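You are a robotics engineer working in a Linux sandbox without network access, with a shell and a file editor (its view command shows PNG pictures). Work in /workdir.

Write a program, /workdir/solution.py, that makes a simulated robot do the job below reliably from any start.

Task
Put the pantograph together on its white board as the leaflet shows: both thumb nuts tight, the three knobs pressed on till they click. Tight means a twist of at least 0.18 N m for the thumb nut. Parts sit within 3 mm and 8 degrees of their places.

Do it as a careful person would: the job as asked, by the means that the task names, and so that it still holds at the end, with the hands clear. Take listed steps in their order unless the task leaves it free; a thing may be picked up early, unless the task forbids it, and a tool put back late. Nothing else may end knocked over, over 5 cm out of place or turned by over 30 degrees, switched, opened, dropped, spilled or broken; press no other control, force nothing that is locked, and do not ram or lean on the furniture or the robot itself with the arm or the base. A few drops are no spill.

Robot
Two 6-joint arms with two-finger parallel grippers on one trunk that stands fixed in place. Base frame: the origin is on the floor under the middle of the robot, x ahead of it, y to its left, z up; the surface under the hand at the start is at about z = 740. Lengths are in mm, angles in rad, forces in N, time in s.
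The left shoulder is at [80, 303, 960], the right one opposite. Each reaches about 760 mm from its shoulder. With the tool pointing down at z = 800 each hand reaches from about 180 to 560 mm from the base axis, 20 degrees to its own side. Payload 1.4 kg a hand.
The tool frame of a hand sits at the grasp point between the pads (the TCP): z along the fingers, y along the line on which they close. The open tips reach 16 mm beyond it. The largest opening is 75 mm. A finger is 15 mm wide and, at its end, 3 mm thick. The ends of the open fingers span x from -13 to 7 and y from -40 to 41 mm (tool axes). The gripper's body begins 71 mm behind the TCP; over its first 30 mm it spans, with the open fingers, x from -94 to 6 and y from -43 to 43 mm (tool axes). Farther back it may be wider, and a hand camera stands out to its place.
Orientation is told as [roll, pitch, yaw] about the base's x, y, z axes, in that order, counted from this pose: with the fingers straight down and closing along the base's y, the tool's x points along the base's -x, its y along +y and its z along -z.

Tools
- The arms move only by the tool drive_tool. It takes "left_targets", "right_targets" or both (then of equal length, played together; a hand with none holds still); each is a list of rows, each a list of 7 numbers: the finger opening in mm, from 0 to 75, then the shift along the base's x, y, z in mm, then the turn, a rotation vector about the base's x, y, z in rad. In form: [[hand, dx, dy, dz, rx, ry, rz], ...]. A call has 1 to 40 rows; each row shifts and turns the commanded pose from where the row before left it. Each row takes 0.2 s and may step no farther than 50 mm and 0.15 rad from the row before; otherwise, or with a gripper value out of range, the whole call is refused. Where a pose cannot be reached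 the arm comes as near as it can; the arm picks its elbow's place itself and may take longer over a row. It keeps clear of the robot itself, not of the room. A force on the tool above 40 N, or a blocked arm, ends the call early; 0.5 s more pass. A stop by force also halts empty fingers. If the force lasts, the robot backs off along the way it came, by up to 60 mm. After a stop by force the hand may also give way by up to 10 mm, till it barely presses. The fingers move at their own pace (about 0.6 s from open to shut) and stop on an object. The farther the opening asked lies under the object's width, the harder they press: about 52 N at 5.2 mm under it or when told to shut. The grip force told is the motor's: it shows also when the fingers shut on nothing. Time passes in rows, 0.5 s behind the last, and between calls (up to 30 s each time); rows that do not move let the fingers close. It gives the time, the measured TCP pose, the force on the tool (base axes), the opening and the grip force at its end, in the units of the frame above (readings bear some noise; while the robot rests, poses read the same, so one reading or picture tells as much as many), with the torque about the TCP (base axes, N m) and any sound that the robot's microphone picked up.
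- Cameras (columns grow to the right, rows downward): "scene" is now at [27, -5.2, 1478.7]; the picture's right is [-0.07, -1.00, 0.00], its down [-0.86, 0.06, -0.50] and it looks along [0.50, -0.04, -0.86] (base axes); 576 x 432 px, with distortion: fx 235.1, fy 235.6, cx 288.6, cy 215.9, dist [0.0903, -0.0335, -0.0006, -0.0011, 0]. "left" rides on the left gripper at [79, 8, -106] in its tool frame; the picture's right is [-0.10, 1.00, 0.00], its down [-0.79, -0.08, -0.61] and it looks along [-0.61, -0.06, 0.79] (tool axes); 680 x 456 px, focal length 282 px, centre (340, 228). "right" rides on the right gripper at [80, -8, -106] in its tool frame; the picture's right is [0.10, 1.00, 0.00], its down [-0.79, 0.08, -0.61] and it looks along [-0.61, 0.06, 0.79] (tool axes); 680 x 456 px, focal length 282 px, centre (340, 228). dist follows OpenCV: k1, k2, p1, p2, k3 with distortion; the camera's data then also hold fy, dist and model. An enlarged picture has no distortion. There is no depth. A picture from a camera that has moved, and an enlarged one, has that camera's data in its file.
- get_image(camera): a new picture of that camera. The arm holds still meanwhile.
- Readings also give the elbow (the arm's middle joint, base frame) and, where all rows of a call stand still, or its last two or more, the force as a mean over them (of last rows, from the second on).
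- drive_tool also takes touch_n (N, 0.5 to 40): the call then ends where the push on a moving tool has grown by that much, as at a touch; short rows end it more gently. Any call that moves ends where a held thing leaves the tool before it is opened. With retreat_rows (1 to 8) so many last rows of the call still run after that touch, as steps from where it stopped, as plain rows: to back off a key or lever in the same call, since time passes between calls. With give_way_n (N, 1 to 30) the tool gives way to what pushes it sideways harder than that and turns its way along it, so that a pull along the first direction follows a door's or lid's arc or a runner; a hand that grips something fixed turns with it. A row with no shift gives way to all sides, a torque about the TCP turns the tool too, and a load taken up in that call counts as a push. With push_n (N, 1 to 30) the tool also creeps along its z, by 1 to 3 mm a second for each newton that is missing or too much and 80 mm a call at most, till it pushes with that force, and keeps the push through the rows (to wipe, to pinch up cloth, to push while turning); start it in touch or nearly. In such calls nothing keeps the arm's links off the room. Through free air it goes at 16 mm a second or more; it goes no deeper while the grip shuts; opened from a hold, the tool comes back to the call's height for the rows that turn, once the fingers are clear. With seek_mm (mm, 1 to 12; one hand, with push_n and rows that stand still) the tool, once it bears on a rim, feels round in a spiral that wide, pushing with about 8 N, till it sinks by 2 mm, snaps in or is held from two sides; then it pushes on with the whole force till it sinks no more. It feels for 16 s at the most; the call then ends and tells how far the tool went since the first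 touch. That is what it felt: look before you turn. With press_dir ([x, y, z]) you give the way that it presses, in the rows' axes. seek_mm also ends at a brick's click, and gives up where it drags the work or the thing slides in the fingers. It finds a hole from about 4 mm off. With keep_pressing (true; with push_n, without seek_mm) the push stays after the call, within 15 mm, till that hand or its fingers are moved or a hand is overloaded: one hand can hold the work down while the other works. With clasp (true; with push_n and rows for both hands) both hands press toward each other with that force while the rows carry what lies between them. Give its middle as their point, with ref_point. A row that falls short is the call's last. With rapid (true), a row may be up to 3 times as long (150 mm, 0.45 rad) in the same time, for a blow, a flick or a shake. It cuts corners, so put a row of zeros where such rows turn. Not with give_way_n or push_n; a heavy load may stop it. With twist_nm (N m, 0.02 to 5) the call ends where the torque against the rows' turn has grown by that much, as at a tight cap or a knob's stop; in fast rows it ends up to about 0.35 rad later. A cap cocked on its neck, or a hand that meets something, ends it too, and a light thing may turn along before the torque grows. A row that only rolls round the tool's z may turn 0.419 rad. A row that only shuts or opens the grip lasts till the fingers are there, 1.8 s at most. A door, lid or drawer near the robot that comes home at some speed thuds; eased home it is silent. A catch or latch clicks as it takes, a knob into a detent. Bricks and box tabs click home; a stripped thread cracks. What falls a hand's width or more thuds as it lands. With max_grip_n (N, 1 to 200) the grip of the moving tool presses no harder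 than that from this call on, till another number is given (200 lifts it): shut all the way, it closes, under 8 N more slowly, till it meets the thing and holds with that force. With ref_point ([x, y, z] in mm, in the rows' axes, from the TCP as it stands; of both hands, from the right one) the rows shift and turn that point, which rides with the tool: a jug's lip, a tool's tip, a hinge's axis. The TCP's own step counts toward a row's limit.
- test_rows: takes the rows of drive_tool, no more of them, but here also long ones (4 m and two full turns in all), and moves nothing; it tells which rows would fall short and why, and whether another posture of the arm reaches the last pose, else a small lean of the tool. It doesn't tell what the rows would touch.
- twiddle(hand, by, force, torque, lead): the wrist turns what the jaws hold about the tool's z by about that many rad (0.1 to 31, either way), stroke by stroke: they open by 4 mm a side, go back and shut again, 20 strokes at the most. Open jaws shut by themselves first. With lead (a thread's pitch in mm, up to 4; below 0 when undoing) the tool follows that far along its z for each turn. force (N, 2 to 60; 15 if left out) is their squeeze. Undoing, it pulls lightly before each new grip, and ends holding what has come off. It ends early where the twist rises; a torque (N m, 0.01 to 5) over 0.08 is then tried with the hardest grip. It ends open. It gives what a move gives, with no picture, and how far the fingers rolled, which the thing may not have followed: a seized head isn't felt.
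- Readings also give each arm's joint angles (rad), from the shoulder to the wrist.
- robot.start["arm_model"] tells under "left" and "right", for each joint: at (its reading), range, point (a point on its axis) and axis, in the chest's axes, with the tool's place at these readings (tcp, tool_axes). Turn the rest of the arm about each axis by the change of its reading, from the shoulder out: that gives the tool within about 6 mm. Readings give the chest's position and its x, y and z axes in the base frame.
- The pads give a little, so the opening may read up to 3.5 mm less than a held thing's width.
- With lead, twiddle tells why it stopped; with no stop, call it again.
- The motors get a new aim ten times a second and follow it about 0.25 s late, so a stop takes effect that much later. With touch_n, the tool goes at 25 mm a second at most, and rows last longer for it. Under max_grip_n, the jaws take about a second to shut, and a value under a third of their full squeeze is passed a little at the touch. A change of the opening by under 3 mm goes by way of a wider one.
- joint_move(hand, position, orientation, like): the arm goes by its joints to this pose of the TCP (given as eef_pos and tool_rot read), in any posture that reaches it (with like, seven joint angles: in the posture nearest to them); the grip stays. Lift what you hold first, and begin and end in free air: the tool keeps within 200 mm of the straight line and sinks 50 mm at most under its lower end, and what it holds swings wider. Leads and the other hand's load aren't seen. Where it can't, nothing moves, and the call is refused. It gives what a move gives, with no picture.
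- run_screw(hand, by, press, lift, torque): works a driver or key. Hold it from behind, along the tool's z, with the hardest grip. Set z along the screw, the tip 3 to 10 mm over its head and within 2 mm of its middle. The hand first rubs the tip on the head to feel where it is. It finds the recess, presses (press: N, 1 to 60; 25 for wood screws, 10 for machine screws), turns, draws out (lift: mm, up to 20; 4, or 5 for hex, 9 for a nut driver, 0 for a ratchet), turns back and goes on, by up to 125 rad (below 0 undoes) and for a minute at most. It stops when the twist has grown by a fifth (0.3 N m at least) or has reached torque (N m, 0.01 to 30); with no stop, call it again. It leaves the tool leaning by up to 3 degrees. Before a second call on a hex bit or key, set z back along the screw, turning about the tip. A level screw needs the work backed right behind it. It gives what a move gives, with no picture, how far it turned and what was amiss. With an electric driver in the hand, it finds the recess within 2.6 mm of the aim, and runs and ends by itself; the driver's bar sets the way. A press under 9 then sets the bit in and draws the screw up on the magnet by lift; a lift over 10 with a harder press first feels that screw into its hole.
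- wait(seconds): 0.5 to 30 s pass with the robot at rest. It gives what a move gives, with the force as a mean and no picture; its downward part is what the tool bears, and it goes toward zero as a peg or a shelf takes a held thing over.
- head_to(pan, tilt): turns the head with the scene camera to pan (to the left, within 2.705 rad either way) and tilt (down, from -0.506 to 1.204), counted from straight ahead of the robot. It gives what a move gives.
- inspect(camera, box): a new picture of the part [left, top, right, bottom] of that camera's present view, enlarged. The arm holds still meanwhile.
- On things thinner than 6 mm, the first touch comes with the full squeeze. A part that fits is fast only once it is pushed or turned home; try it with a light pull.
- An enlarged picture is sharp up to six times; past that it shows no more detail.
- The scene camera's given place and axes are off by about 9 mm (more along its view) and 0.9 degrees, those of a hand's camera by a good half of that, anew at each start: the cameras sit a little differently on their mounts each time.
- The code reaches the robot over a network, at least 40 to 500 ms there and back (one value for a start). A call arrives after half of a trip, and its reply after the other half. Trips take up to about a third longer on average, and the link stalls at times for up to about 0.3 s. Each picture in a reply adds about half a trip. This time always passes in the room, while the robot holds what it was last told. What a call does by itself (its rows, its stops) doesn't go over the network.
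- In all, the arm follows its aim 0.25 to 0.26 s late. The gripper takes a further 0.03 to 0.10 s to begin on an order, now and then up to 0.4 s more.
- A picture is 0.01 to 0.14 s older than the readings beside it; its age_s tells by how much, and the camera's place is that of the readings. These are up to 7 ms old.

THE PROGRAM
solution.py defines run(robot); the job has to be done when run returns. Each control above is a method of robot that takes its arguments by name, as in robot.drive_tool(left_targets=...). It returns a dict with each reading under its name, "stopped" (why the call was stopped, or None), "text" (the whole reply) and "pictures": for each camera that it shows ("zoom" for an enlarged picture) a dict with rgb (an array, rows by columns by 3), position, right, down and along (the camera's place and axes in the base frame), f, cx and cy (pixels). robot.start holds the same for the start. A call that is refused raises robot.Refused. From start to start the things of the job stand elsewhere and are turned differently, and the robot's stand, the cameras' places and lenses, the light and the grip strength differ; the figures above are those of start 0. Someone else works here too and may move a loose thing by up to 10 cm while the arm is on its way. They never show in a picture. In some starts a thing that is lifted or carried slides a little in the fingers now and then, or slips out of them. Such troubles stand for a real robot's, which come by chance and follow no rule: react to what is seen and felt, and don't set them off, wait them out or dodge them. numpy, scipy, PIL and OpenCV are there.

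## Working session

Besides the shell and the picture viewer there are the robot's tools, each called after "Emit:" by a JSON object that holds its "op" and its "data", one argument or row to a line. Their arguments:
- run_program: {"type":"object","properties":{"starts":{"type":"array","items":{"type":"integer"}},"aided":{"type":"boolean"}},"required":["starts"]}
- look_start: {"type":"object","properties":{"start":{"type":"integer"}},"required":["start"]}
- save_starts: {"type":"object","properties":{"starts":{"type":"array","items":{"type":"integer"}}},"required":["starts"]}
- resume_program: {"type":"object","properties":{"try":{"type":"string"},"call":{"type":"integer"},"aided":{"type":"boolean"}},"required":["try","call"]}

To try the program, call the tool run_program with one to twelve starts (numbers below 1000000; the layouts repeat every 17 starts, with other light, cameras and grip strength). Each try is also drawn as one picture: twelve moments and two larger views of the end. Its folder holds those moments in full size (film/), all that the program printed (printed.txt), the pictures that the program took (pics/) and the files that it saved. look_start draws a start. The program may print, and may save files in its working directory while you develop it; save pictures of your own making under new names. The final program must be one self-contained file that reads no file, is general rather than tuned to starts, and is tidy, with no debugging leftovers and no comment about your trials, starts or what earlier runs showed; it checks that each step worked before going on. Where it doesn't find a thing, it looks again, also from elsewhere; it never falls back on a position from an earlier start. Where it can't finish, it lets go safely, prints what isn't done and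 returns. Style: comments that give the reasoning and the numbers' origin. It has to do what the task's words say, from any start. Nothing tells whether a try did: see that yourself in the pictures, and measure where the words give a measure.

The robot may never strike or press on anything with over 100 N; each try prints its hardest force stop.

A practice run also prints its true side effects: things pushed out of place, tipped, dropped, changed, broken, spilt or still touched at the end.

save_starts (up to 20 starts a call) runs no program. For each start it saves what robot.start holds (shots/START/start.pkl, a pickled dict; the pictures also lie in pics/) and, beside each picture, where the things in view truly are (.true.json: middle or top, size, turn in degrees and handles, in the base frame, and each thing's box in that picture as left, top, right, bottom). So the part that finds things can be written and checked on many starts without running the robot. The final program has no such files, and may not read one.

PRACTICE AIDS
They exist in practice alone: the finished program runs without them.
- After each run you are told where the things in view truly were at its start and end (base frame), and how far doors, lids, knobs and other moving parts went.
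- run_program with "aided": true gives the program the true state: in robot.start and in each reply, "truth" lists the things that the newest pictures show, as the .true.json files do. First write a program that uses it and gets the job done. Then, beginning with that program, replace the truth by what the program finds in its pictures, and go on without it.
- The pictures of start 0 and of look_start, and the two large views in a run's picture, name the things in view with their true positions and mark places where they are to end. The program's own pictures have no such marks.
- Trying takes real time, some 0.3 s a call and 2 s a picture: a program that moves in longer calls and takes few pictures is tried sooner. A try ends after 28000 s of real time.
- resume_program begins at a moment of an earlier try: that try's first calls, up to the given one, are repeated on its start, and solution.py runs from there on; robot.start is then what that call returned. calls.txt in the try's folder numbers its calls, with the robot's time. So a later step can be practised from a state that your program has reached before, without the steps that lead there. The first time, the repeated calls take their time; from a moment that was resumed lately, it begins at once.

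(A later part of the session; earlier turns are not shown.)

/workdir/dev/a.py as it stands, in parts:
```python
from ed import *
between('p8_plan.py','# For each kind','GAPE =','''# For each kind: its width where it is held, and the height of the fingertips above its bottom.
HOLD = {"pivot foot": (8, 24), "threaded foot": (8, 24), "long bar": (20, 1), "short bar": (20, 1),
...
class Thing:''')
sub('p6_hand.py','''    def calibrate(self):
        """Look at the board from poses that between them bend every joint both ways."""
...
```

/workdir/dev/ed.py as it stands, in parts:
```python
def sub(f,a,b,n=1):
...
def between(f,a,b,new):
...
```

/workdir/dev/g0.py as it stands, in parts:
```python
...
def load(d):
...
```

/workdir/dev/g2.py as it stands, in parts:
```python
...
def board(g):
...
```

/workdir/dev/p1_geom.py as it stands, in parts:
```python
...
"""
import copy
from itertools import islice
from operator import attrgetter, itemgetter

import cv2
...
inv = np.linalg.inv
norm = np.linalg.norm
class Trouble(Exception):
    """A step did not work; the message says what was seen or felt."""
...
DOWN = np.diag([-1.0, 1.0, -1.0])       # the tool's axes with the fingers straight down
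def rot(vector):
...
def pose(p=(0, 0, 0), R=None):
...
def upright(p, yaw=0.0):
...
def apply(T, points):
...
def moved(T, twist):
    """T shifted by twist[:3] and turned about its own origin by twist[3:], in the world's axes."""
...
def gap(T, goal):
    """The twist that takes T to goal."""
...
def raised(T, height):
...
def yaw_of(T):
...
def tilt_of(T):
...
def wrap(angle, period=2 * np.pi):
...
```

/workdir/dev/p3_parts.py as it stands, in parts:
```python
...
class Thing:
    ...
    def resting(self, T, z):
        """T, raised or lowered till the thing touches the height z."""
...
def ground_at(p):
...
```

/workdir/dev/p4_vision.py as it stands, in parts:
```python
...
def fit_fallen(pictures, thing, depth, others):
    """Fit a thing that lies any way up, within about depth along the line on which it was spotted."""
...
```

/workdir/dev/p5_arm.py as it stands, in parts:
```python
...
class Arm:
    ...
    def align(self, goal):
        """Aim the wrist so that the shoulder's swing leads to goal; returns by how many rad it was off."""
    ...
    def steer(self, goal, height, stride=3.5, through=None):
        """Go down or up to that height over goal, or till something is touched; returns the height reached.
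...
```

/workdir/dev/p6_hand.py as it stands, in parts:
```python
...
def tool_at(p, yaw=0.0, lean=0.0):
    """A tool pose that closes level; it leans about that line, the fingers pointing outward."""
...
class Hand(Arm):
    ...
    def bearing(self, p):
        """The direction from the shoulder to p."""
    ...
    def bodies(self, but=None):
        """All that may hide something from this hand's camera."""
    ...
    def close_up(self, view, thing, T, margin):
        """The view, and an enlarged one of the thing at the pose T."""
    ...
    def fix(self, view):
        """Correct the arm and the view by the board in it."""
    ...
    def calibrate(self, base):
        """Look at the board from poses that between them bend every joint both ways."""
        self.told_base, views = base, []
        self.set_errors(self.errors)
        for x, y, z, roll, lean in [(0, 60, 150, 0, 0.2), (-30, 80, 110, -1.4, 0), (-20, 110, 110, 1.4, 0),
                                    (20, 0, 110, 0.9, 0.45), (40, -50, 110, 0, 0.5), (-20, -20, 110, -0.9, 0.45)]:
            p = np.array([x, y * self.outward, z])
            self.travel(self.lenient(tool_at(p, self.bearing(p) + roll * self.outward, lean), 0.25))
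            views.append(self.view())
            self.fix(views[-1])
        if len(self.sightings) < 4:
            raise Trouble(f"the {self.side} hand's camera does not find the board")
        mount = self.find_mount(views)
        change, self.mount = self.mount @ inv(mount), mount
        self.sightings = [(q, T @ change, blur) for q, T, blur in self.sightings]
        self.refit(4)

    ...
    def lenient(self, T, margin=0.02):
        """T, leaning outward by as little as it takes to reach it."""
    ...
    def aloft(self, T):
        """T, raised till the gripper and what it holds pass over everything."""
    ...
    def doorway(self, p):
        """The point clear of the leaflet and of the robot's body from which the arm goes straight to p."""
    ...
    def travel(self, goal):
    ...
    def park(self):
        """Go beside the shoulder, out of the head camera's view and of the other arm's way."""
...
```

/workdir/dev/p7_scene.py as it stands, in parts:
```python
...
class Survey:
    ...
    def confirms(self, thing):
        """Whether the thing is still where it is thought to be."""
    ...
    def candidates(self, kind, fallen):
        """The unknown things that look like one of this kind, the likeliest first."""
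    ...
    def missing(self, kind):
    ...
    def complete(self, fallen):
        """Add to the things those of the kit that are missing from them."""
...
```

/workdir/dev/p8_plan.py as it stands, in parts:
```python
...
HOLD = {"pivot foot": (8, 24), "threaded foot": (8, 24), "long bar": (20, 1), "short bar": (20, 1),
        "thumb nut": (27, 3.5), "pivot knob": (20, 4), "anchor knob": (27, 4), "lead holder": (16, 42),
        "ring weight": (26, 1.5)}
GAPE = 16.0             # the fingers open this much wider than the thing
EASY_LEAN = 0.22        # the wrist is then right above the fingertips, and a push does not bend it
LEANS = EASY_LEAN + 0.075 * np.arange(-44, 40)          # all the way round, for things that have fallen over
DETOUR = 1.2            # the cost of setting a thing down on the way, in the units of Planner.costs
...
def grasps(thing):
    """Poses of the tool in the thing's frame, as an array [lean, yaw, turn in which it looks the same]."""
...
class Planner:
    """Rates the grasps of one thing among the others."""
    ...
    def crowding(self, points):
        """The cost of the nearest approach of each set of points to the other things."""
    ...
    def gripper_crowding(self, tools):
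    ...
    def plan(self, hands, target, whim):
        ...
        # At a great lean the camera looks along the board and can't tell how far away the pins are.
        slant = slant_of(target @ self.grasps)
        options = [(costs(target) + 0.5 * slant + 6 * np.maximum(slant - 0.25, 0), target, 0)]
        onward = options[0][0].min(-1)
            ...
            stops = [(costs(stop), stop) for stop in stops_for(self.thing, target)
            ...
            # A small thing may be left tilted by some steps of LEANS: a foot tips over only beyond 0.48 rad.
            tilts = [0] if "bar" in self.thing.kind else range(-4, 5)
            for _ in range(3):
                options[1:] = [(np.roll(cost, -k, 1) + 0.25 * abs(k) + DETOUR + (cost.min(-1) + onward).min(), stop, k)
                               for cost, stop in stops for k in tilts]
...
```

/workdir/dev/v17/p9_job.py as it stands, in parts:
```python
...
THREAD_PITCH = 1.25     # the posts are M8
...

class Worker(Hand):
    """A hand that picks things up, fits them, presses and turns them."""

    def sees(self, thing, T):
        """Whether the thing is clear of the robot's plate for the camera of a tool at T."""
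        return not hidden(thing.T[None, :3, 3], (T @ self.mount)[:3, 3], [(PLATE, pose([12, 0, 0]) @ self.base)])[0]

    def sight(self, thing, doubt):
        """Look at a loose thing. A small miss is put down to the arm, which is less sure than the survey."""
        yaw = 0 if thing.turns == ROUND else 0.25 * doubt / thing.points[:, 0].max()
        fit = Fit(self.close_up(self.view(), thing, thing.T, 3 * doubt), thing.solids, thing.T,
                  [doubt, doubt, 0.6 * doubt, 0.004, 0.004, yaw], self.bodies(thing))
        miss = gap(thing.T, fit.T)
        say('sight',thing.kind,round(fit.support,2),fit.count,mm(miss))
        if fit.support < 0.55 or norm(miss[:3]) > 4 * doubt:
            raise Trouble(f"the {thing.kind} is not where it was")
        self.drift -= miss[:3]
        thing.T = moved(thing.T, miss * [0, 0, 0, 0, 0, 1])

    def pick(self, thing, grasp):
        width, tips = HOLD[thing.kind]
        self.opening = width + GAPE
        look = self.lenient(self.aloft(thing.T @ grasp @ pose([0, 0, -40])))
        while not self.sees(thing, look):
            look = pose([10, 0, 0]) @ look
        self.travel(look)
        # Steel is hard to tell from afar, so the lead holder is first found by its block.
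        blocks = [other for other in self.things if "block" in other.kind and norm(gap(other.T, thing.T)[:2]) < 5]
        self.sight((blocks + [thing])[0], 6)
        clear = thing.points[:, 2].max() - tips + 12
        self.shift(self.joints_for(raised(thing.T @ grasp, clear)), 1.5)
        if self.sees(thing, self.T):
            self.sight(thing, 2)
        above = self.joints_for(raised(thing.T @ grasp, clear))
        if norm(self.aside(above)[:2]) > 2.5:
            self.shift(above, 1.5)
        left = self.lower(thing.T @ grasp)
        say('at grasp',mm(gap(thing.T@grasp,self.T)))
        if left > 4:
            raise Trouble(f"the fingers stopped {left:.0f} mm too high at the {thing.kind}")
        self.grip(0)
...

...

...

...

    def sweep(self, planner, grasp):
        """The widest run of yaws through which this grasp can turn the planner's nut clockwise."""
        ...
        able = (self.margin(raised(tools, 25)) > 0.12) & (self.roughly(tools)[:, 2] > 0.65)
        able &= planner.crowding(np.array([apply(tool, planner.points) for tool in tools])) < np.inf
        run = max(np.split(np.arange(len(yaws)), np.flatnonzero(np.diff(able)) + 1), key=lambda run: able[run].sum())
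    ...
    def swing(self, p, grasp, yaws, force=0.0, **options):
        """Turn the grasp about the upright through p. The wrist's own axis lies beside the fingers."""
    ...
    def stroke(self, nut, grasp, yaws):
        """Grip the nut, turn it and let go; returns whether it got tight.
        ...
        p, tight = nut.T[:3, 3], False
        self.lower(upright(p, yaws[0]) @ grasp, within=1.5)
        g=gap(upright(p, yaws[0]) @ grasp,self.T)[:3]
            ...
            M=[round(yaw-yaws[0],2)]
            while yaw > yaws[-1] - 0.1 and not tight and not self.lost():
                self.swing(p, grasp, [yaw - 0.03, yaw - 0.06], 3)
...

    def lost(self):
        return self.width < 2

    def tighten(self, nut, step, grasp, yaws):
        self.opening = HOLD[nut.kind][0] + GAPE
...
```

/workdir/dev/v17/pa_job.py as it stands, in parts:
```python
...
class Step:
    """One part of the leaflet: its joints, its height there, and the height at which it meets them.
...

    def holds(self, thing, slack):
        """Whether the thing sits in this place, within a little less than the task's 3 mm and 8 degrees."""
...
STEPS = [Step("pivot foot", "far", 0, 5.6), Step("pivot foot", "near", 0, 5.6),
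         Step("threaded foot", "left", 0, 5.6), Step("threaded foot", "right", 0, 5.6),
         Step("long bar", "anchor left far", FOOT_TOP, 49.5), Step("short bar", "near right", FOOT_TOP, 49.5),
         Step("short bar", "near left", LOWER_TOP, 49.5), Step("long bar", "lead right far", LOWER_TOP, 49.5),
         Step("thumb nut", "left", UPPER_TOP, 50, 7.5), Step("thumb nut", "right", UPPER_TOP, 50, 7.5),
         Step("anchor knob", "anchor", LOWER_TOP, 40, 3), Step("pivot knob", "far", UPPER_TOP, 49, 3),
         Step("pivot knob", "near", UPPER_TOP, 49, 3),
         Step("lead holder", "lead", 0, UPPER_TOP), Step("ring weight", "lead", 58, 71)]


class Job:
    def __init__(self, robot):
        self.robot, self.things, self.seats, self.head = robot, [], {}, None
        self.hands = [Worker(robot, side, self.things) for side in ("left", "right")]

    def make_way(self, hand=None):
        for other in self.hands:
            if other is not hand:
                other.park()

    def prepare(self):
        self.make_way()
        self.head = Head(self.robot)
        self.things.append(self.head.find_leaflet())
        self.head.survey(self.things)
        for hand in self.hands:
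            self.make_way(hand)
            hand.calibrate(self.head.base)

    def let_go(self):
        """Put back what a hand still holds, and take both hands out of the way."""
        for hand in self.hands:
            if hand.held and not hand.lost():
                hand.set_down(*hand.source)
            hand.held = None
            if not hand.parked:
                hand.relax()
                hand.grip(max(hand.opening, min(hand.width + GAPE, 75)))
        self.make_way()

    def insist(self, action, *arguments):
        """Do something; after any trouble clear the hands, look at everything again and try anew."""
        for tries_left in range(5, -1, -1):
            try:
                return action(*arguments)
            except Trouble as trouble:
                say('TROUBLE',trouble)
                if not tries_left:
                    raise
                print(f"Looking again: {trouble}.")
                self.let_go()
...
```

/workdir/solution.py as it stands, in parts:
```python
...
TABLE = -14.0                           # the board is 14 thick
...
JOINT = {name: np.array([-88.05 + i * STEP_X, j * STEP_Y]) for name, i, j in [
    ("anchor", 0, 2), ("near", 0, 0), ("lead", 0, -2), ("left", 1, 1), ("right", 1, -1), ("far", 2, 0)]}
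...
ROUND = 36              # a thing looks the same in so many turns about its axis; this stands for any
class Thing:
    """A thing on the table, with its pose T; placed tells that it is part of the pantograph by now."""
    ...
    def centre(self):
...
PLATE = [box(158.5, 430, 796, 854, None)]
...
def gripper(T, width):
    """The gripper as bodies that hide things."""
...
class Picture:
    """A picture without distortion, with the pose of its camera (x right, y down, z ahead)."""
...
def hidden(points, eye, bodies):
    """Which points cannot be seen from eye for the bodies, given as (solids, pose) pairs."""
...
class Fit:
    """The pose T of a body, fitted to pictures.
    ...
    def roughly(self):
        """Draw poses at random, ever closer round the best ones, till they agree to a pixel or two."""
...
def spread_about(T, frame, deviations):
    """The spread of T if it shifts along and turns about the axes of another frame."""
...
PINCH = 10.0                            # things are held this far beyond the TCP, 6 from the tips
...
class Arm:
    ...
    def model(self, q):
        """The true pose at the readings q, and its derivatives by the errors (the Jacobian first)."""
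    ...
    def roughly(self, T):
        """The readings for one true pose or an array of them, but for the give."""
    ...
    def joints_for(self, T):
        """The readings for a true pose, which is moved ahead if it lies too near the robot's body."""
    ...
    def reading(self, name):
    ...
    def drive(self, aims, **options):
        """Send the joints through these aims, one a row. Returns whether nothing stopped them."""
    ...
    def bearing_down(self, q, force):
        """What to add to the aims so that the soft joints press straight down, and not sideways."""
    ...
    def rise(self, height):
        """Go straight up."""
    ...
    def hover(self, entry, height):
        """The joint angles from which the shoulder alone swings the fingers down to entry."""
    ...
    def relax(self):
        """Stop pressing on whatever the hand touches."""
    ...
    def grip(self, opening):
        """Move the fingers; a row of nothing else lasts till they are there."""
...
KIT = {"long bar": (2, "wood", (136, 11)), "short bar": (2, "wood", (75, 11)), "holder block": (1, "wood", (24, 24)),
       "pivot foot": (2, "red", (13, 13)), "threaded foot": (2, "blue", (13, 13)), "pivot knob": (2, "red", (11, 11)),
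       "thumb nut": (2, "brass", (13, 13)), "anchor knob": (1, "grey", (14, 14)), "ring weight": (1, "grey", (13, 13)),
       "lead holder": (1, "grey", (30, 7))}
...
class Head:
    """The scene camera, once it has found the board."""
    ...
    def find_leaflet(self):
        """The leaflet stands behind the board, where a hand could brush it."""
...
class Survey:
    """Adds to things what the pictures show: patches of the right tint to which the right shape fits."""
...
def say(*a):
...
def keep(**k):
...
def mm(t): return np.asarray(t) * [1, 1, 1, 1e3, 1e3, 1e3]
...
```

```bash
cd /workdir/dev; python3 - <<'E'
from ed import *
f='p8_plan.py'
sub(f,'0.075 * np.arange(-44, 40) ','0.04 * np.arange(-84, 73)  ')
sub(f,'range(-4, 5)','range(-8, 9, 2)')
sub(f,'0.25 * abs(k)','0.13 * abs(k)')
sub(f,'"pivot knob": (20, 4), "anchor knob": (27, 4)','"pivot knob": (20, 7), "anchor knob": (27, 7)')
f='p9_job.py'
between(f,'class Worker','    def sweep','''class Worker(Hand):
    """A hand that picks things up, fits them, presses and turns them."""

    # Looking

    def sees(self, thing, T):
        """Whether the thing is clear of the robot's plate for the camera of a tool at T."""
        return not hidden(thing.centre[None], (T @ self.mount)[:3, 3], [(PLATE, pose([18, 0, 0]) @ self.base)])[0]

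    def go_and_see(self, thing, T):
        """Travel to about 40 mm behind the pose T, where the camera has the thing in view."""
        T = self.lenient(self.aloft(T @ pose([0, 0, -40])))
        while not self.sees(thing, T) and T[0, 3] < thing.centre[0] + 150:
            T = pose([10, 0, 0]) @ T
        self.travel(T)

    def visit(self, thing, roll=0.0):
        self.opening = 75
        p = np.r_[self.doorway(thing.centre)[:2], 0]
        self.go_and_see(thing, tool_at(p, self.bearing(p) + roll * self.outward))

    def examine(self, thing):
        """See from near how a fallen thing lies; returns whether it is there at all."""
        fits = []
        for roll in (0, -0.8, 0.8):
            self.visit(thing, roll)
            view = self.view()
            self.fix(view)
            fits.append(fit_fallen(self.close_up(view, thing, thing.T, 24), thing, 8, self.bodies(thing)))
            say('examine',thing.kind,round(fits[-1].support,2),fits[-1].count,apply(fits[-1].T,thing.middle),round(tilt_of(fits[-1].T),2))
            if fits[-1].support > 0.75:
                break
        fit = max(fits, key=attrgetter("evidence"))
        T = fit.T
        if T[2, 2] < 0 and ("bar" in thing.kind or "ring" in thing.kind):     # these have no wrong side
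            T = T @ pose(2 * thing.middle, DOWN)
        grounded = thing.resting(T, ground_at(T[:3, 3]))
        thing.T, thing.spotted = grounded if T[2, 3] < grounded[2, 3] + 4 else T, None
        return fit.support > 0.55

    def survey(self, roll):
        """Look round from high above this hand's side of the board."""
        self.opening, p = 75, np.array([-20, 140 * self.outward, 220])
        self.travel(self.lenient(tool_at(p, self.bearing(p) + roll * self.outward, -0.2), 0.1))
        view = self.view()
        self.fix(view)
        return Survey(self.robot, self.side, view, self.things, [(PLATE, self.base), *gripper(self.T, self.width)])

    def sight(self, thing, doubt):
        """Look at a loose thing. A small miss is put down to the arm, which is less sure than the survey."""
        spread = spread_about(thing.T, pose(thing.centre), [doubt, doubt, 0.6 * doubt, 0.005, 0.005, 0.4 * doubt / thing.size])
        fit = Fit(self.close_up(self.view(), thing, thing.T, 3 * doubt), thing.solids, thing.T, spread, self.bodies(thing))
        miss = apply(fit.T, thing.middle) - thing.centre
        say('sight',thing.kind,round(fit.support,2),fit.count,miss,round(gap(thing.T,fit.T)[5],2))
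        if fit.support < 0.55 or norm(miss) > 5 * doubt:
            raise Trouble(f"the {thing.kind} is not where it was")
        self.drift -= miss
        thing.T = pose(-miss) @ fit.T

    def look_at(self, thing, T):
        """Fit a thing that should be at about the pose T on the board; returns whether it is seen."""
        view = self.view()
        self.fix(view)
        tilt = 0.25 / thing.points[:, 0].max()
        fit = Fit(self.close_up(view, thing, T, 10), thing.solids, T,
                  [1.5, 1.5, 2.5, tilt, tilt, 0 if thing.turns == ROUND else 0.03], self.bodies(thing))
        say('check',thing.kind,round(fit.support,2),fit.count,mm(gap(T,fit.T)))
        if fit.support > 0.5:
            thing.T = fit.T
        return fit.support > 0.5

    def finds_in_place(self, step, thing):
        return self.look_at(thing, raised(step.T, step.slack / 2)) and step.holds(thing)

    # Picking up and setting down

    def take_hold(self, thing, grasp):
        width = HOLD[thing.kind][0]
        self.opening = width + GAPE
        self.go_and_see(thing, thing.T @ grasp)
        # Steel is hard to tell from afar, so the lead holder is first found by its block.
        blocks = [other for other in self.things if "block" in other.kind and norm(gap(other.T, thing.T)[:2]) < 5]
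        self.sight((blocks + [thing])[0], 6)
        clear = apply(thing.T, thing.points)[:, 2].max() - apply(thing.T @ grasp, self.focus)[2] + 19
        self.shift(self.joints_for(raised(thing.T @ grasp, clear)))
        if self.sees(thing, self.T):
            self.sight(thing, 2)
        if norm(self.off(thing.T @ grasp)[:2]) > 5:
            self.shift(self.joints_for(raised(thing.T @ grasp, clear)))
        left = self.steer(thing.T @ grasp, 0, 12)
        say('at grasp',self.off(thing.T@grasp),mm(gap(thing.T@grasp,self.T))[3:])
        if left > 4:
            raise Trouble(f"the fingers stopped {left:.0f} mm too high at the {thing.kind}")
        self.relax()
        self.grip(0)
        if not width - 5 < self.width < width + 2:
            raise Trouble(f"the fingers closed to {self.width} mm on the {thing.kind}")
        # The fingers have centred and squared it.
        self.in_hand = moved(inv(grasp), gap(inv(grasp), inv(self.T) @ thing.T) * [1, 0, 1, 0, 1, 0])
        self.held, self.source = thing, (thing.T, grasp)

    def pick(self, thing, grasp):
        self.take_hold(thing, grasp)
        self.rise(50 if thing.kind == "lead holder" else 20)

    def set_down(self, place, grasp):
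        thing = self.held
        goal = thing.resting(place @ grasp @ self.in_hand, apply(place, thing.points)[:, 2].min()) @ inv(self.in_hand)
        self.travel(self.lenient(raised(goal, 50 if thing.kind == "lead holder" else 14)))
        self.fix(self.view())
        left=self.steer(goal, -3, 8)
        say('set down',round(left,1))
        self.release()
        thing.T = pose([*thing.T[:2, 3], place[2, 3]], place[:3, :3])

    def release(self):
        self.relax()
        self.held.T, self.held = self.T @ self.in_hand, None
        self.grip(self.width + GAPE)
        self.rise(30)

    def clear_off(self):
        """Get out of the way, whatever has happened. What is held is put back, or else lowered where it is."""
        def put_back():
            self.relax()
            self.rise(45)
            self.set_down(*self.source)

        def lower():
            self.steer(self.T, TABLE - self.T[2, 3], 12)
            self.release()

        def leave():
            self.relax()
            self.grip(self.opening or min(self.width + GAPE, 75))
            self.rise(45)

        for move in (put_back, put_back, lower, leave, self.park):
            if not self.parked and bool(self.held) == (move in (put_back, lower)):
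                with suppress(Trouble, self.robot.Refused):
                    move()

    # Fitting

    def measure(self):
        """See how the thing lies in the fingers, in which it may slide at any time. Returns the pictures."""
        thing, view = self.held, self.view()
        self.fix(view)
        T = self.T @ self.in_hand
        pictures, fits = self.close_up(view, thing, T, 16), []
        for doubt in (1.5, 5):
            spread = spread_about(T, self.T @ pose([0, 0, PINCH]), [doubt, 0.6, doubt, 0.015, 0.02 * doubt, 0.008])
            if "foot" in thing.kind:    # held by its round pin, it can also spin
                spread = np.c_[spread, np.r_[0, 0, 0, T[:3, 2] * 0.05 * doubt]]
            fits.append(Fit(pictures, thing.solids, T, spread, self.bodies(thing)))
            if fits[-1].support > 0.8:
                break
        fit = max(fits, key=lambda fit: fit.support + 0.08 * (fit is fits[0]))
        say('measure',[round(float(f.support),2) for f in fits],fit.count,mm(gap(self.in_hand,inv(self.T)@fit.T)),self.width)
        if fit.support < 0.45:
            raise Trouble(f"the {thing.kind} is not seen in the fingers")
        self.in_hand = inv(self.T) @ fit.T
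        return pictures

    def tool_for(self, target, grasp):
        """The pose of the tool that brings what it holds to target, turned as near to the grasp as may be."""
        off = yaw_of(grasp @ self.in_hand)
        if self.held.turns != ROUND:
            off -= wrap(off, 2 * np.pi / self.held.turns)
        return target @ upright([0, 0, 0], off) @ inv(self.in_hand)

    def target(self, step, seats, pictures):
        """The step's place, moved to where its pins or its hole are seen: the feet have play in their pockets."""
        points, shifts = [], []
        for joint in [joint for joint in step.joints if joint in seats or joint == "anchor"]:
            points.append(np.r_[JOINT[joint], step.T[2, 3] + step.entry])
            shifts.append(np.zeros(3))
            if joint in seats:
                seat, home = seats[joint]
                spread = [0.7, 0.7, 0.2, 0.004, 0.004, 0.5 / seat.points[:, 0].max()]
                fit = Fit(pictures, seat.solids, seat.T, spread, self.bodies(seat))
                seat.T = fit.T if fit.support > 0.5 else seat.T
                shifts[-1] = apply(seat.T @ inv(home), points[-1]) - points[-1]
                say('  seat',joint,round(fit.support,2),fit.count,shifts[-1])
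        if not points:
            return step.T
        arms = points - np.mean(points, 0)
        yaw = np.cross(arms, shifts)[:, 2].sum() / ((arms ** 2).sum() + 1)
        shift = np.mean(shifts, 0) + np.cross([0, 0, yaw], step.T[:3, 3] - np.mean(points, 0))
        return moved(step.T, np.r_[shift[:2], 0, 0, 0, yaw])

    def line_up(self, step, grasp, seats):
        """Look and correct in turn, 11 mm over the pins or the hole; returns the tool's pose at the step's place."""
        for _ in range(5):
            goal = self.tool_for(self.target(step, seats, self.measure()), grasp)
            mouth = raised(goal, step.entry)
            above = self.hover(self.joints_for(mouth), mouth, 11)
            say('aside',self.off(self.model(above)[0]),(self.q-above)*1e3)
            # What the wrist makes up for tilts the thing, by 0.02 rad for 4 mm.
            if (abs(self.q - above)[:3] > (0.008, 0.016, 0.014)).any() or self.off(mouth)[2] < 6:
                self.shift(above)
            elif self.align(mouth) < 0.008:
                break
        return goal

    def put(self, step, grasp, seats):
        """Line the thing up and lower it. If it catches on a ledge, lift it a little and try 1 mm aside."""
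        mouth = raised(self.tool_for(step.T, grasp), step.entry)
        self.travel(self.model(self.hover(self.joints_for(mouth), mouth, 16))[0])
        for _ in range(3):
            goal = self.line_up(step, grasp, seats)
            for aside in [(0, 0), (1, 0), (-1, 0), (0, 1), (0, -1), (2, 0), (-2, 0)]:
                aim = pose(rot([0, 0, yaw_of(goal)]) @ [*aside, 0]) @ goal
                if any(aside):
                    self.align(raised(aim, self.steer(aim, left + 4)))
                left = self.steer(aim, step.slack - 1.5, through=step.entry)
                say('sits',aside,self.off(goal),mm(gap(goal,self.T))[3:])
                if left < step.slack + 2.5:
                    return
            self.steer(goal, step.entry + 11, 8)
        raise Trouble(f"the {step.kind} stays {left:.0f} mm above its place")

    def press(self, clicks):
        """Push the knob in the fingers down, ever harder; returns whether more clicks than these were heard."""
        q = self.q
        for force in range(8, 25, 4):       # it takes about 5 N, and friction swallows 3
            self.drive(np.linspace(self.aim, q + self.bearing_down(q, force), 4)[1:])
            say('press',force,self.reading('wrist_force'),self.clicks-clicks)
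            if self.clicks > clicks:
                return True
        return False

    # Turning a nut

''')
sub(f,'planner.crowding(np.array([apply(tool, planner.points) for tool in tools]))','planner.gripper_crowding(tools)')
sub(f,'self.lower(upright(p, yaws[0]) @ grasp, within=1.5)','self.steer(upright(p, yaws[0]) @ grasp, 0, 12)')
sub(f,' and not tight and not self.lost():',' and not tight:')
between(f,'    def lost(self)','    def tighten','')
between(f,'    def tighten',None,'''    def find_nut(self, nut):
        if not self.look_at(nut, upright(nut.T[:3, 3])):
            raise Trouble("the nut is not seen on its post")

    def tighten(self, nut, step, grasp, yaws):
        self.opening = HOLD[nut.kind][0] + GAPE
        self.travel(raised(upright(nut.T[:3, 3], yaws[0]) @ grasp, 25))
        self.find_nut(nut)
        advance = THREAD_PITCH * np.ptp(yaws) / (2 * np.pi)
        for count in range(int(gap(step.T, nut.T)[2] / advance) + 8):
            if self.stroke(nut, grasp, yaws):
                self.rise(30)
                self.find_nut(nut)
                if gap(step.T, nut.T)[2] > 2:
                    raise Trouble("the nut went stiff above the bar")
                return
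            nut.T = raised(nut.T, -advance)
            self.swing(nut.T[:3, 3] + [0, 0, 7], grasp, yaws[::-1])
            if count % 4 == 0:
                self.find_nut(nut)
                say('nut z',gap(step.T, nut.T)[:3])
        raise Trouble("the nut turns and turns without getting tight")


''')
f='pa_job.py'
between(f,'    def holds','STEPS =','''    def holds(self, thing):
        """Whether the thing is on its pins or in its hole, which leave it 1 mm of play; else it is 5 mm off or more."""
        miss = gap(self.T, thing.T)
        yaw = 0 if thing.turns == ROUND else wrap(yaw_of(thing.T) - yaw_of(self.T), 2 * np.pi / thing.turns)
        return norm(miss[:2]) < 4.5 and miss[2] < self.slack + 2.5 and np.hypot(tilt_of(thing.T), yaw) < 0.12


''')
between(f,'class Job',None,'''class Job:
    def __init__(self, robot):
        self.robot, self.things, self.head, self.survey = robot, [], None, None
        self.hands = [Worker(robot, side, self.things) for side in ("left", "right")]
        self.parts, self.done = {}, set()       # the thing taken for each step, and the finished steps
        self.troubles = Counter()

    @property
    def remaining(self):
        return [step for step in STEPS if step not in self.done]

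    def make_way(self, hand=None):
        for other in self.hands:
            if other is not hand:
                other.park()

    def hand_near(self, thing):
        hand = min(self.hands, key=lambda hand: norm(apply(hand.base, hand.chain.points[1]) - thing.centre))
        self.make_way(hand)
        return hand

    # Knowing where everything is

    def prepare(self):
        self.make_way()
        head = Head(self.robot)
        self.things[:] = [head.find_leaflet()]
        head.survey(self.things).complete(fallen=False)
        for hand in self.hands:
            self.make_way(hand)
            hand.calibrate(head.base)
        self.head = head

    def still_in_place(self, step, thing):
        """What is screwed on, clicked on or covered stays. If the head is in doubt about the rest, a hand looks."""
        covered = any(set(later.joints) & set(step.joints) for later in STEPS[STEPS.index(step) + 1:] if later in self.parts)
        if step in self.done and (step.slack or covered or self.survey.confirms(thing)):
            return True
        thing.T = step.T
        hand = self.hand_near(thing)
        for roll in (0, 0.8):
            hand.visit(thing, roll)
            if hand.finds_in_place(step, thing):
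                return True
        return False

    def look_round(self):
        """Forget what is no longer where it was, and find what is missing."""
        self.make_way()
        self.survey = self.head.survey(self.things)
        loose = [thing for thing in self.things if thing.kind in KIT and thing not in self.parts.values()]
        for thing in loose:
            if thing.spotted is not None or not self.survey.confirms(thing):
                say('forget',thing.kind,thing.centre)
                self.things.remove(thing)
        for step in reversed(STEPS):
            if step in self.parts and not self.still_in_place(step, self.parts[step]):
                say('NOT IN PLACE',step.name)
                self.things.remove(self.parts.pop(step))
                self.done.discard(step)
        self.survey.complete(fallen=True)

    def suspects(self, step):
        """What may be a part for this step: the known things, then whatever the head, then the hands make out."""
        loose = [thing for thing in self.things if thing.kind == step.kind and thing not in self.parts.values()]
        yield from sorted(loose, key=lambda thing: norm(thing.centre - step.T[:3, 3]))
        yield from self.survey.candidates(step.kind, fallen=True)[:3]
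        for hand in self.hands:
            for roll in (1.7, 0.4, -1.2):
                self.make_way(hand)
                yield from hand.survey(roll).candidates(step.kind, fallen=True)[:2]

    def find(self, step):
        for thing in self.suspects(step):
            if thing not in self.things:
                self.things.append(thing)
            if thing.spotted is None or self.hand_near(thing).examine(thing):
                return thing
            self.things.remove(thing)
        raise Trouble(f"no loose {step.kind} is to be seen")

    # Working

    def plan(self, step):
        thing = self.parts[step]
        planner=Planner(thing, self.things)
        hand, first, last, place = planner.plan(self.hands, step.T, 0.4 * self.troubles[step])
        say('PLAN',step.name,hand.side,thing.centre,place[:3,3],planner.dbg,np.arcsin([-(thing.T@first)[2,0],-(place@last)[2,0]]),hand.roughly(thing.T@first)[[2,5]],hand.roughly(place@last)[[2,5]])
        self.make_way(hand)
        return hand, first, last, place

    def fetch(self, step):
        """Pick the step's part up, by way of stops if no one grasp does for both ends. Returns hand and grasp."""
        for _ in range(6):
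            hand, first, last, place = self.plan(step)
            hand.pick(self.parts[step], first)
            if place is step.T:
                return hand, last
            hand.set_down(place, last)
        raise Trouble(f"the {step.kind} does not get into a grasp in which it can be fitted")

    def fit_part(self, step):
        seats = {joint: (thing, earlier.T) for earlier, thing in self.parts.items() for joint in earlier.joints
                 if "foot" in earlier.kind or joint == "lead"}
        thing = self.parts[step] = self.find(step)
        hand, grasp = self.fetch(step)
        clicks = hand.clicks
        hand.put(step, grasp, seats)
        if "knob" in step.kind and hand.press(clicks):
            self.done.add(step)
        hand.release()
        if not hand.finds_in_place(step, thing):
            raise Trouble(f"the {step.kind} is not seen in its place")

    def press_again(self, step):
        hand, grasp, _, _ = self.plan(step)
        clicks = hand.clicks
        hand.take_hold(self.parts[step], grasp)
        clicked = hand.press(clicks)
        hand.release()
        if not clicked:
            raise Trouble(f"no click is heard from the {step.kind}")

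    def tighten(self, step):
        """Tighten a nut with the hand and the lean that give the longest strokes."""
        planner, options = Planner(self.parts[step], self.things), []
        for hand in self.hands:
            for grasp, lean in zip(planner.grasps[:, 0, 0], LEANS):
                if 0.2 < lean < 0.55:
                    yaws = hand.sweep(planner, grasp)
                    options.append((len(yaws) - 12 * lean - 2 * hand.parked, hand, grasp, yaws))
        _, hand, grasp, yaws = max(options, key=itemgetter(0))
        say('TIGHTEN',hand.side,round(np.arccos(-grasp[2,2]),2),len(yaws))
        if len(yaws) < 5:
            raise Trouble("no hand has room to turn the nut")
        self.make_way(hand)
        hand.tighten(self.parts[step], step, grasp, yaws)

    def do(self, step):
        if step not in self.parts:
            self.fit_part(step)
        if "knob" in step.kind and step not in self.done:
            self.press_again(step)
        if "nut" in step.kind:
            self.tighten(step)
        self.done.add(step)

    def work(self):
        """Look round and do the next step, in turn, till all is seen to be done or one step has failed too often."""
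        step = None
        for _ in range(4 * len(STEPS)):
            try:
                if not self.head:
                    self.prepare()
                self.look_round()
                if not self.remaining:
                    return
                step = self.remaining[0]
                save(self)
                self.do(step)
            except (Trouble, self.robot.Refused) as trouble:
                say('TROUBLE',trouble)
                print(f"Trouble: {trouble}.")
                for hand in self.hands:
                    hand.clear_off()
                self.troubles[step] += 1
                if self.troubles[step] == TRIES:
                    return


def run(robot):
    job = Job(robot)
    job.work()
    for hand in job.hands:
        hand.clear_off()
    if job.remaining:
        print(f"Not done: {'; '.join(step.name for step in job.remaining)}.")
    else:
        print("The pantograph is put together.")
''')
sub(f,'''Step("ring weight", "lead", 58, 71)]
''','''Step("ring weight", "lead", 58, 71)]
TRIES = 7
''')
sub('p1_geom.py','import copy\n','import copy\nfrom collections import Counter\nfrom contextlib import suppress\n')
sub('p6_hand.py','self.told_base, views = base, []','self.told_base, self.sightings, views = base, [], []')
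E
cat > ck.py <<'E'
RESUME=None; STOP_AT=None; SKIP=(); DROPS={}
class Halt(BaseException): pass
def save(job):
    i=STEPS.index(job.remaining[0])
    st=dict(n=NCALL[0],things=[(t.kind,t.T,t.spotted) for t in job.things],parts={STEPS.index(s):job.things.index(t) for s,t in job.parts.items()},done=[STEPS.index(s) for s in job.done],
            hands=[{k:v for k,v in h.__dict__.items() if k not in('robot','things','chain','held')} for h in job.hands],view=job.head.view.__dict__,base=job.head.base,start=job.robot.start)
    pickle.dump(st,open(f'state{i}_{NCALL[0]}.pkl','wb')); say('STATE',i)
    if STOP_AT is not None and i>=STOP_AT: raise Halt
def restore(job,f):
    st=pickle.load(open(f,'rb')); job.robot.start=st['start']; job.__init__(job.robot); NCALL[0]=st['n']
    job.things+=[Thing(*t) for t in st['things']]; job.parts={STEPS[s]:job.things[t] for s,t in st['parts'].items()}; job.done={STEPS[s] for s in st['done']}
    for h,d in zip(job.hands,st['hands']): h.__dict__.update(d)
    job.head=Head.__new__(Head); job.head.robot=job.robot; job.head.base=st['base']; job.head.view=Picture.__new__(Picture); job.head.view.__dict__.update(st['view'])
_work=Job.work
def _w(job):
    if RESUME: restore(job,RESUME)
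    job.done|={STEPS[i] for i in SKIP}
    try: _work(job)
    except Halt: pass
    finally: keep(what='final',truth=TRUTH[0])
Job.work=_w

E
cp v17/p9_job.py /tmp/old9.py; ./mk.sh; python3 -m pyflakes ../solution.py 2>&1 | head
```

```text
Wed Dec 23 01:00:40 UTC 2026
python3.13: No module named pyflakes
```

Emit:
{"op": "run_program", "data": {
  "starts": [9,2],
  "aided": true
}}

```text
start 9: the program ran to its end; ended at 1871 s after 1335 calls; force stops 0; side effects: none; picture: runs/018_start9/film.png
truly, at the start (base frame, mm): threaded foot middle [297.0, -447.0, 765.0], turned 175.0 degrees; threaded foot middle [309.0, -251.0, 765.0], turned 49.0 degrees; pivot foot middle [357.0, -445.0, 765.0], turned -103.0 degrees; pivot foot middle [199.0, -239.0, 765.0], turned -4.0 degrees; long bar middle [323.0, 262.0, 756.0], turned -19.0 degrees; short bar middle [340.0, 311.0, 756.0], turned -19.0 degrees; long bar middle [357.0, 360.0, 756.0], turned -19.0 degrees; short bar middle [374.0, 410.0, 756.0], turned -19.0 degrees; lead holder middle [325.0, -341.0, 782.0], turned -89.0 degrees; ring weight middle [402.0, -378.0, 745.0], turned 31.0 degrees; thumb nut middle [598.0, -238.0, 748.0], turned 134.0 degrees; thumb nut middle [489.0, -366.0, 748.0], turned -47.0 degrees; pivot knob middle [403.0, -267.0, 749.0], turned -105.0 degrees; pivot knob middle [205.0, -354.0, 749.0], turned 12.0 degrees; anchor knob middle [516.0, -189.0, 749.0], turned 76.0 degrees; bar rest middle [348.0, 336.0, 746.0], turned -109.0 degrees
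truly, at the end (base frame, mm): threaded foot middle [353.0, -87.0, 779.0], turned -92.0 degrees; pivot foot middle [258.0, -10.0, 779.0], turned 0.0 degrees; long bar middle [353.0, 68.0, 779.0], turned -39.0 degrees; short bar middle [306.0, -49.0, 778.0], turned -39.0 degrees; long bar middle [353.0, -87.0, 787.0], turned -140.0 degrees; short bar middle [305.0, 29.0, 788.0], turned 39.0 degrees; lead holder middle [260.0, -165.0, 789.0], turned -30.0 degrees; ring weight middle [260.0, -165.0, 817.0], turned 82.0 degrees; thumb nut middle [353.0, 68.0, 800.0], turned 49.0 degrees; thumb nut middle [353.0, -88.0, 800.0], turned -41.0 degrees; pivot knob middle [448.0, -10.0, 801.0], turned -79.0 degrees; pivot knob middle [258.0, -10.0, 801.0], turned 90.0 degrees; anchor knob middle [259.0, 145.0, 792.0], turned 133.0 degrees; brass collar middle [267.0, 670.0, 744.0], turned 63.0 degrees; top handle middle [377.0, 660.0, 773.0], turned 90.0 degrees; holder block middle [325.0, -341.0, 762.0], turned -89.0 degrees
Trouble: the fingers stopped 9 mm too high at the pivot foot.
The pantograph is put together.

start 2: the program ran to its end; ended at 1847 s after 996 calls; force stops 0; side effects: none; picture: runs/018_start2/film.png
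truly, at the start (base frame, mm): threaded foot middle [547.0, -348.0, 765.0], turned 52.0 degrees; threaded foot middle [441.0, -191.0, 765.0], turned -16.0 degrees; pivot foot middle [399.0, -242.0, 765.0], turned 62.0 degrees; pivot foot middle [528.0, -301.0, 765.0], turned -43.0 degrees; long bar middle [453.0, 325.0, 756.0], turned -7.0 degrees; short bar middle [459.0, 376.0, 756.0], turned -7.0 degrees; long bar middle [466.0, 428.0, 756.0], turned -7.0 degrees; short bar middle [472.0, 480.0, 756.0], turned -7.0 degrees; lead holder middle [449.0, -348.0, 782.0], turned -120.0 degrees; ring weight middle [304.0, -242.0, 745.0], turned 5.0 degrees; thumb nut middle [524.0, -403.0, 748.0], turned -85.0 degrees; thumb nut middle [376.0, -344.0, 748.0], turned -49.0 degrees; pivot knob middle [556.0, -230.0, 749.0], turned -86.0 degrees; pivot knob middle [286.0, -419.0, 749.0], turned 60.0 degrees; anchor knob middle [415.0, -412.0, 749.0], turned -5.0 degrees; bar rest middle [462.0, 402.0, 746.0], turned -97.0 degrees
truly, at the end (base frame, mm): threaded foot middle [453.0, -38.0, 779.0], turned 88.0 degrees; threaded foot middle [453.0, 118.0, 779.0], turned -3.0 degrees; pivot foot middle [547.0, 40.0, 779.0], turned 90.0 degrees; pivot foot middle [359.0, 40.0, 779.0], turned 0.0 degrees; long bar middle [453.0, 118.0, 779.0], turned -40.0 degrees; short bar middle [406.0, 1.0, 778.0], turned -40.0 degrees; long bar middle [453.0, -37.0, 787.0], turned -140.0 degrees; short bar middle [406.0, 79.0, 788.0], turned 40.0 degrees; lead holder middle [359.0, -116.0, 789.0], turned -79.0 degrees; ring weight middle [359.0, -116.0, 817.0], turned -11.0 degrees; thumb nut middle [453.0, -38.0, 800.0], turned -69.0 degrees; thumb nut middle [453.0, 118.0, 800.0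], turned -16.0 degrees; pivot knob middle [547.0, 40.0, 801.0], turned -57.0 degrees; pivot knob middle [359.0, 40.0, 801.0], turned -178.0 degrees; anchor knob middle [359.0, 195.0, 792.0], turned 73.0 degrees; brass collar middle [367.0, 720.0, 744.0], turned 63.0 degrees
Trouble: the left arm cannot reach [-10. -93.  78.].
The pantograph is put together.
```

```bash
cd /workdir/runs; mkdir -p ../dev/v18; cp ../dev/p*.py ../dev/ck.py ../dev/v18/; grep -v ' st \|seat\|stroke\|twist\|nut z\|press ' 018_start9/log.txt | grep -v 'cand' | sed 's/  */ /g' | head -62 | cut -c1-150; tail -1 018_start9/log.txt; grep -B6 TROUBLE 018_start2/log.txt | cut -c1-170
```

```text
[60 132s] STATE 0
[60 132s] PLAN pivot foot (far) right [-148.3 -230. -4. ] [ 6. -160. 0.] (2.2, -0.46, 0) [-0.5 -0.5] [2.2 0.1] [1.2 0.1]
[63 143s] sight pivot foot 0.82 370 [-1.9 -0.6 0.2] 0.03
[66 147s] sight pivot foot 0.81 453 [ 0.6 0.4 -0.4] -0.01
[70 154s] at grasp [-1.9 -0.5 8.7] [-19.6 24.8 1.3]
[70 154s] TROUBLE the fingers stopped 9 mm too high at the pivot foot
[83 173s] check pivot foot 0.36 314 [-0.9 0.6 -0.5 27.9 18.6 7.1]
[86 180s] check pivot foot 0.31 346 [ -4.7 4.4 -5.3 -46.1 -22.1 -2.8]
[86 180s] NOT IN PLACE pivot foot (far)
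[86 180s] STATE 0
[89 189s] examine pivot foot 0.89 462 [-147.8 -229.5 -4.4] 0.01
[89 189s] PLAN pivot foot (far) right [-147.8 -229.5 -3.9] [ 6. -160. 0.] (2.3, -0.38, 0) [-0.4 -0.4] [2.3 0. ] [ 1.3 -0. ]
[92 199s] sight pivot foot 0.88 462 [-1. -0.7 -1. ] 0.01
[95 204s] sight pivot foot 0.92 407 [0.2 0.5 0.8] -0.0
[99 210s] at grasp [-0.2 -0.2 -0.5] [-4.7 26.6 3.3]
[315 427s] set down -2.0
[318 432s] PLAN pivot foot (far) right [ 6.2 -159.8 10. ] [100.8 0. 0. ] (0.2, 0.22, 0) [0.2 0.2] [ 2.1 -0.2] [1.1 0.1]
[321 438s] sight pivot foot 0.94 440 [-0.2 0.3 -1.1] 0.06
[324 442s] sight pivot foot 0.94 438 [-0.5 0.2 0.1] 0.0
[328 448s] at grasp [ 1.3 0.4 -0.5] [-11.4 39.9 1.1]
[334 460s] measure [0.92] 307 [ -0.4 0. -0.3 -2.2 -2.3 -11. ] 6.8
[334 460s] aside [2.3 2.3 5.1] [ 2.6 -7.4 -6. 0.1 1.2 -12.3]
[335 462s] align [13.8 2.3]
[337 462s] measure [0.95] 306 [-0. 0.1 0.4 0.5 6.9 8.8] 6.8
[337 462s] aside [0.5 1.3 2. ] [ 1.7 2.6 -12.9 9.5 1.8 4.9]
[338 463s] align [3.9 1.3]
[346 470s] sits (0, 0) [ 0.2 0.6 -0.9] [-7.9 2.9 -1.5]
[351 474s] check pivot foot 0.83 316 [-0.1 -0.1 -0.3 -9.8 18.1 3.4]
[358 480s] STATE 1
[358 480s] PLAN pivot foot (near) right [ 10.5 -436.5 -4.1] [-88. 0. 0.] (0.2, 0.22, 0) [0.2 0.2] [2.1 0.2] [ 2. -0.1]
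[361 488s] sight pivot foot 0.97 442 [-4.2 -2.9 -1.8] 0.01
[364 492s] sight pivot foot 0.98 444 [0.5 1.2 0.3] 0.0
[368 498s] at grasp [ 2.1 -0.9 0.3] [17.8 17.1 -0.2]
[375 512s] measure [0.94] 324 [-0.1 0. 0.3 3. 6.2 4.9] 6.8
[375 512s] aside [ 1.9 -0.1 2.5] [-0.9 -3.7 -5.7 7.2 6.4 1.5]
[379 516s] align [8.1 5. 2.6 5.9]
[381 516s] measure [0.94] 324 [0. 0. 0. 0. 1.1 0.7] 6.8
[381 516s] aside [1.1 0.2 2.3] [-1. -4. -4.6 6.5 1.9 -1.1]
[383 518s] align [3.8 3.7 1.3]
[391 526s] sits (0, 0) [ 0.3 0.4 -0.9] [-2.8 5.6 0.9]
[396 530s] check pivot foot 0.88 322 [ 0.3 0.3 -0.4 -15.3 12. -0. ]
[403 537s] STATE 2
[403 537s] PLAN threaded foot (left) right [ -37.4 -241.2 -4.1] [ 6.4 77.8 0. ] (0.1, 0.22, 0) [0.2 0.2] [ 2.4 -0.5] [ 1.2 -0.5]
[406 547s] sight threaded foot 0.89 454 [-0.5 -1.6 -1.6] -0.01
[409 551s] sight threaded foot 0.95 454 [-0. 1.1 -0.2] 0.0
[413 558s] at grasp [-1.3 -0.6 0.4] [-0.4 49.8 2.7]
[427 579s] measure [0.93] 314 [-0.9 0. 1.4 3.5 12.9 -6. ] 6.8
[427 579s] aside [2.5 1.6 1.8] [ 3.5 9.8 -25.7 15.5 11.8 -5.1]
[430 583s] measure [0.92] 314 [-0.1 0. 0.3 -0.6 4.9 -1.5] 6.8
[430 583s] aside [-1.1 0.4 -0.5] [ 4.1 5.4 -8.4 7.9 4.3 0.6]
[432 585s] align [5.6 2.7 1.5]
[438 590s] sits (0, 0) [ 0.3 0.6 -1.6] [-12.5 -4.8 0.1]
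[443 594s] check threaded foot 0.94 328 [ 0.3 0.3 -0.9 -6.2 0.2 15.7]
[450 602s] STATE 3
[450 602s] PLAN threaded foot (right) right [ -49.3 -437.9 -4. ] [ 6.4 -77.8 0. ] (0.0, 0.22, 0) [0.2 0.2] [2.3 0.5] [1.9 0. ]
[453 610s] sight threaded foot 0.9 452 [-4.1 -1.8 -1.8] 0.0
[456 614s] sight threaded foot 0.91 446 [0.4 0.6 0.3] 0.0
[461 622s] at grasp [-0.2 0.9 -0.4] [28.5 41.2 2.4]
[468 636s] measure [0.94] 308 [-0.2 0.1 0.2 0.2 0.6 8.2] 6.8
[468 636s] aside [3.1 1.2 7.6] [ -4.3 -20.3 -1.7 4.4 -1.4 10.6]
[471 640s] measure [0.97] 308 [ 0.1 -0. -0.1 -1.4 -1.4 -7.8] 6.8
[471 640s] aside [ 0.5 -3.4 -0.7] [ -7.5 -7.2 15.2 -12.4 -1.4 -11.5]
[1335 1870s] real 2954.876524209976 cpu 83.511365035
[394 707s]     st [-0.9  1.4  0.8] [ 1.8  7.8 13.8  8.8 -3.9  4. ] 21
[395 708s]     st [-0.3  0.4 -0.4] [ 0.5 21.1  8.4 -2.6 -8.3  0.7] 21
[396 709s]     st [-0.1  0.9 -0.6] [  1.2  20.6  14.3 -11.9  -8.4  -6.3] 21
[397 710s]     st [-0.   0.7 -0.8] [  1.4  23.2  14.3 -16.  -10.2  -4.5] 21
[398 711s]     st [-0.2  0.5 -1. ] [  0.9  25.9  13.6 -18.  -12.4   0.8] 21
[398 711s] sits (0, 0) [-0.2  0.5 -1. ] [ 9.6 15.7  3.4]
[400 714s] TROUBLE the left arm cannot reach [-10. -93.  78.]
```

```bash
cd /workdir/runs; f() { awk -v a=$2 -v b=$3 '{n=substr($1,2)+0} n>=a && n<=b' $1/log.txt | sed 's/  */ /g' | cut -c1-220; }; f 018_start9 67 70; f 018_start9 104 118;  f 018_start2 378 393; grep 'PLAN long bar (lead' 018_start2/log.txt
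```

```text
[67 150s] st [-0. 0.6 27.8] [-0.9 17.6 1.6 -8.8 7.1 7.2] 13
[68 151s] st [-1.9 -0.1 15.1] [-1.4 14.7 -3. -6.7 8.5 3.7] 13
[69 153s] st [-1.7 -0.6 8.8] [ -1.3 22.6 1. -31.3 8.3 -3.4] 13
[70 154s] st [-1.9 -0.5 8.7] [ -1.9 34.8 0.2 -36.8 8.6 -3.9] 13
[70 154s] at grasp [-1.9 -0.5 8.7] [-19.6 24.8 1.3]
[70 154s] TROUBLE the fingers stopped 9 mm too high at the pivot foot
[105 224s] st [-1.4 -1.4 4.3] [ 0.9 10.2 0.1 -8.2 -9. -8.4] 18
[106 224s] st [0.4 0.4 0.1] [ 1.4 11.5 2.1 -6.4 -6.3 -4.7] 18
[107 225s] st [ 0.7 0.9 -1.6] [-1.3 18.8 2.6 -6.5 2.1 3.9] 18
[108 226s] st [-1.5 -0.2 -2. ] [ -0.1 19.7 1.8 -12.6 7.4 1.9] 18
[109 227s] st [-1.4 -0.6 -2. ] [ 0.9 19.5 2.2 -20.5 7.7 -6.3] 18
[110 228s] st [-1.2 -1. -1.9] [ 0.9 22.4 0.4 -23.3 6.1 -6.3] 18
[111 228s] st [-1.5 -0.4 -1.9] [ 1.2 22.8 2. -26.2 -2.3 -6. ] 18
[112 229s] st [-1.6 -0.1 -1.9] [ -0.1 22.7 2.3 -24.8 -2.6 -5.3] 18
[113 230s] st [-1.6 -0.4 -2. ] [ -0.2 21.9 2.9 -25.2 4.9 4. ] 18
[114 231s] st [-1.6 -0.3 -2. ] [ -0.4 21.7 3.2 -25.1 5. 3.8] 18
[115 232s] st [-1.7 -0.3 -2. ] [ -0.5 22.1 2.5 -24.5 6.6 3.7] 18
[116 232s] st [-1.5 -1.2 -2.1] [ 1.6 22.5 1.1 -24.3 7.5 5.6] 18
[117 234s] st [-2.1 -0.2 -1.9] [ 0. 22.2 2. -27.3 -3.7 -5.9] 18
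[118 234s] st [-1.9 -1.2 -2.1] [ 2.1 21.5 1.9 -26.3 5.7 5.9] 18
[378 676s] st [-0.9 -0.6 3.6] [ 0.2 17.1 -2.6 -8.8 -6. 4. ] 19
[379 678s] st [1.8 1.1 2. ] [ 1.2 18.9 0.6 -6.6 2.9 1.7] 19
[380 679s] st [-0. -0.5 0.2] [ 1.6 21.1 -2.3 5.5 0.3 -2.7] 19
[380 679s] at grasp [-0. -0.5 0.2] [-15.5 8.9 -2.2]
[387 695s] measure [0.84] 290 [ -0.1 0.1 0.4 -12.9 -3.1 3.2] 18.9
[387 695s] seat right 0.0 0 [ 0.3 -0. -0.3]
[387 695s] seat far 0.0 0 [-0.4 0.2 0.3]
[387 695s] aside [ 1.4 -0.7 6. ] [ -2.9 -32.6 39.5 -24.4 -4.9 -9.5]
[390 700s] measure [0.85] 281 [-0.1 0. 0.1 -3.5 -0.1 0.2] 18.9
[390 700s] seat right 0.0 0 [ 0.3 -0. -0.3]
[390 700s] seat far 0.0 0 [-0.4 0.2 0.3]
[390 700s] aside [ 0.6 -0.2 3.1] [-1.3 -8.5 4.1 -1.1 -1.9 -2.4]
[390 700s] align [1.7]
[391 703s] st [ 1.2 -1.1 26.9] [-0.1 9.2 0.9 -1.6 -5.5 0.3] 21
[392 704s] st [-0.6 0.9 17.2] [ 0.4 10.1 -10.9 7.7 -4.2 0.5] 21
[393 706s] st [ 1.7 -1. 10.1] [ 1.1 -6. 19.4 -13.4 -4.2 1.2] 21
[370 655s] PLAN long bar (lead, right, far) left [ 18.9 388.9   2.3] [  6.4 -77.8  29. ] (2.5, 0.14, 0) [0.1 0.1] [ 1.4 -0.4] [ 0.8 -1.6]
```

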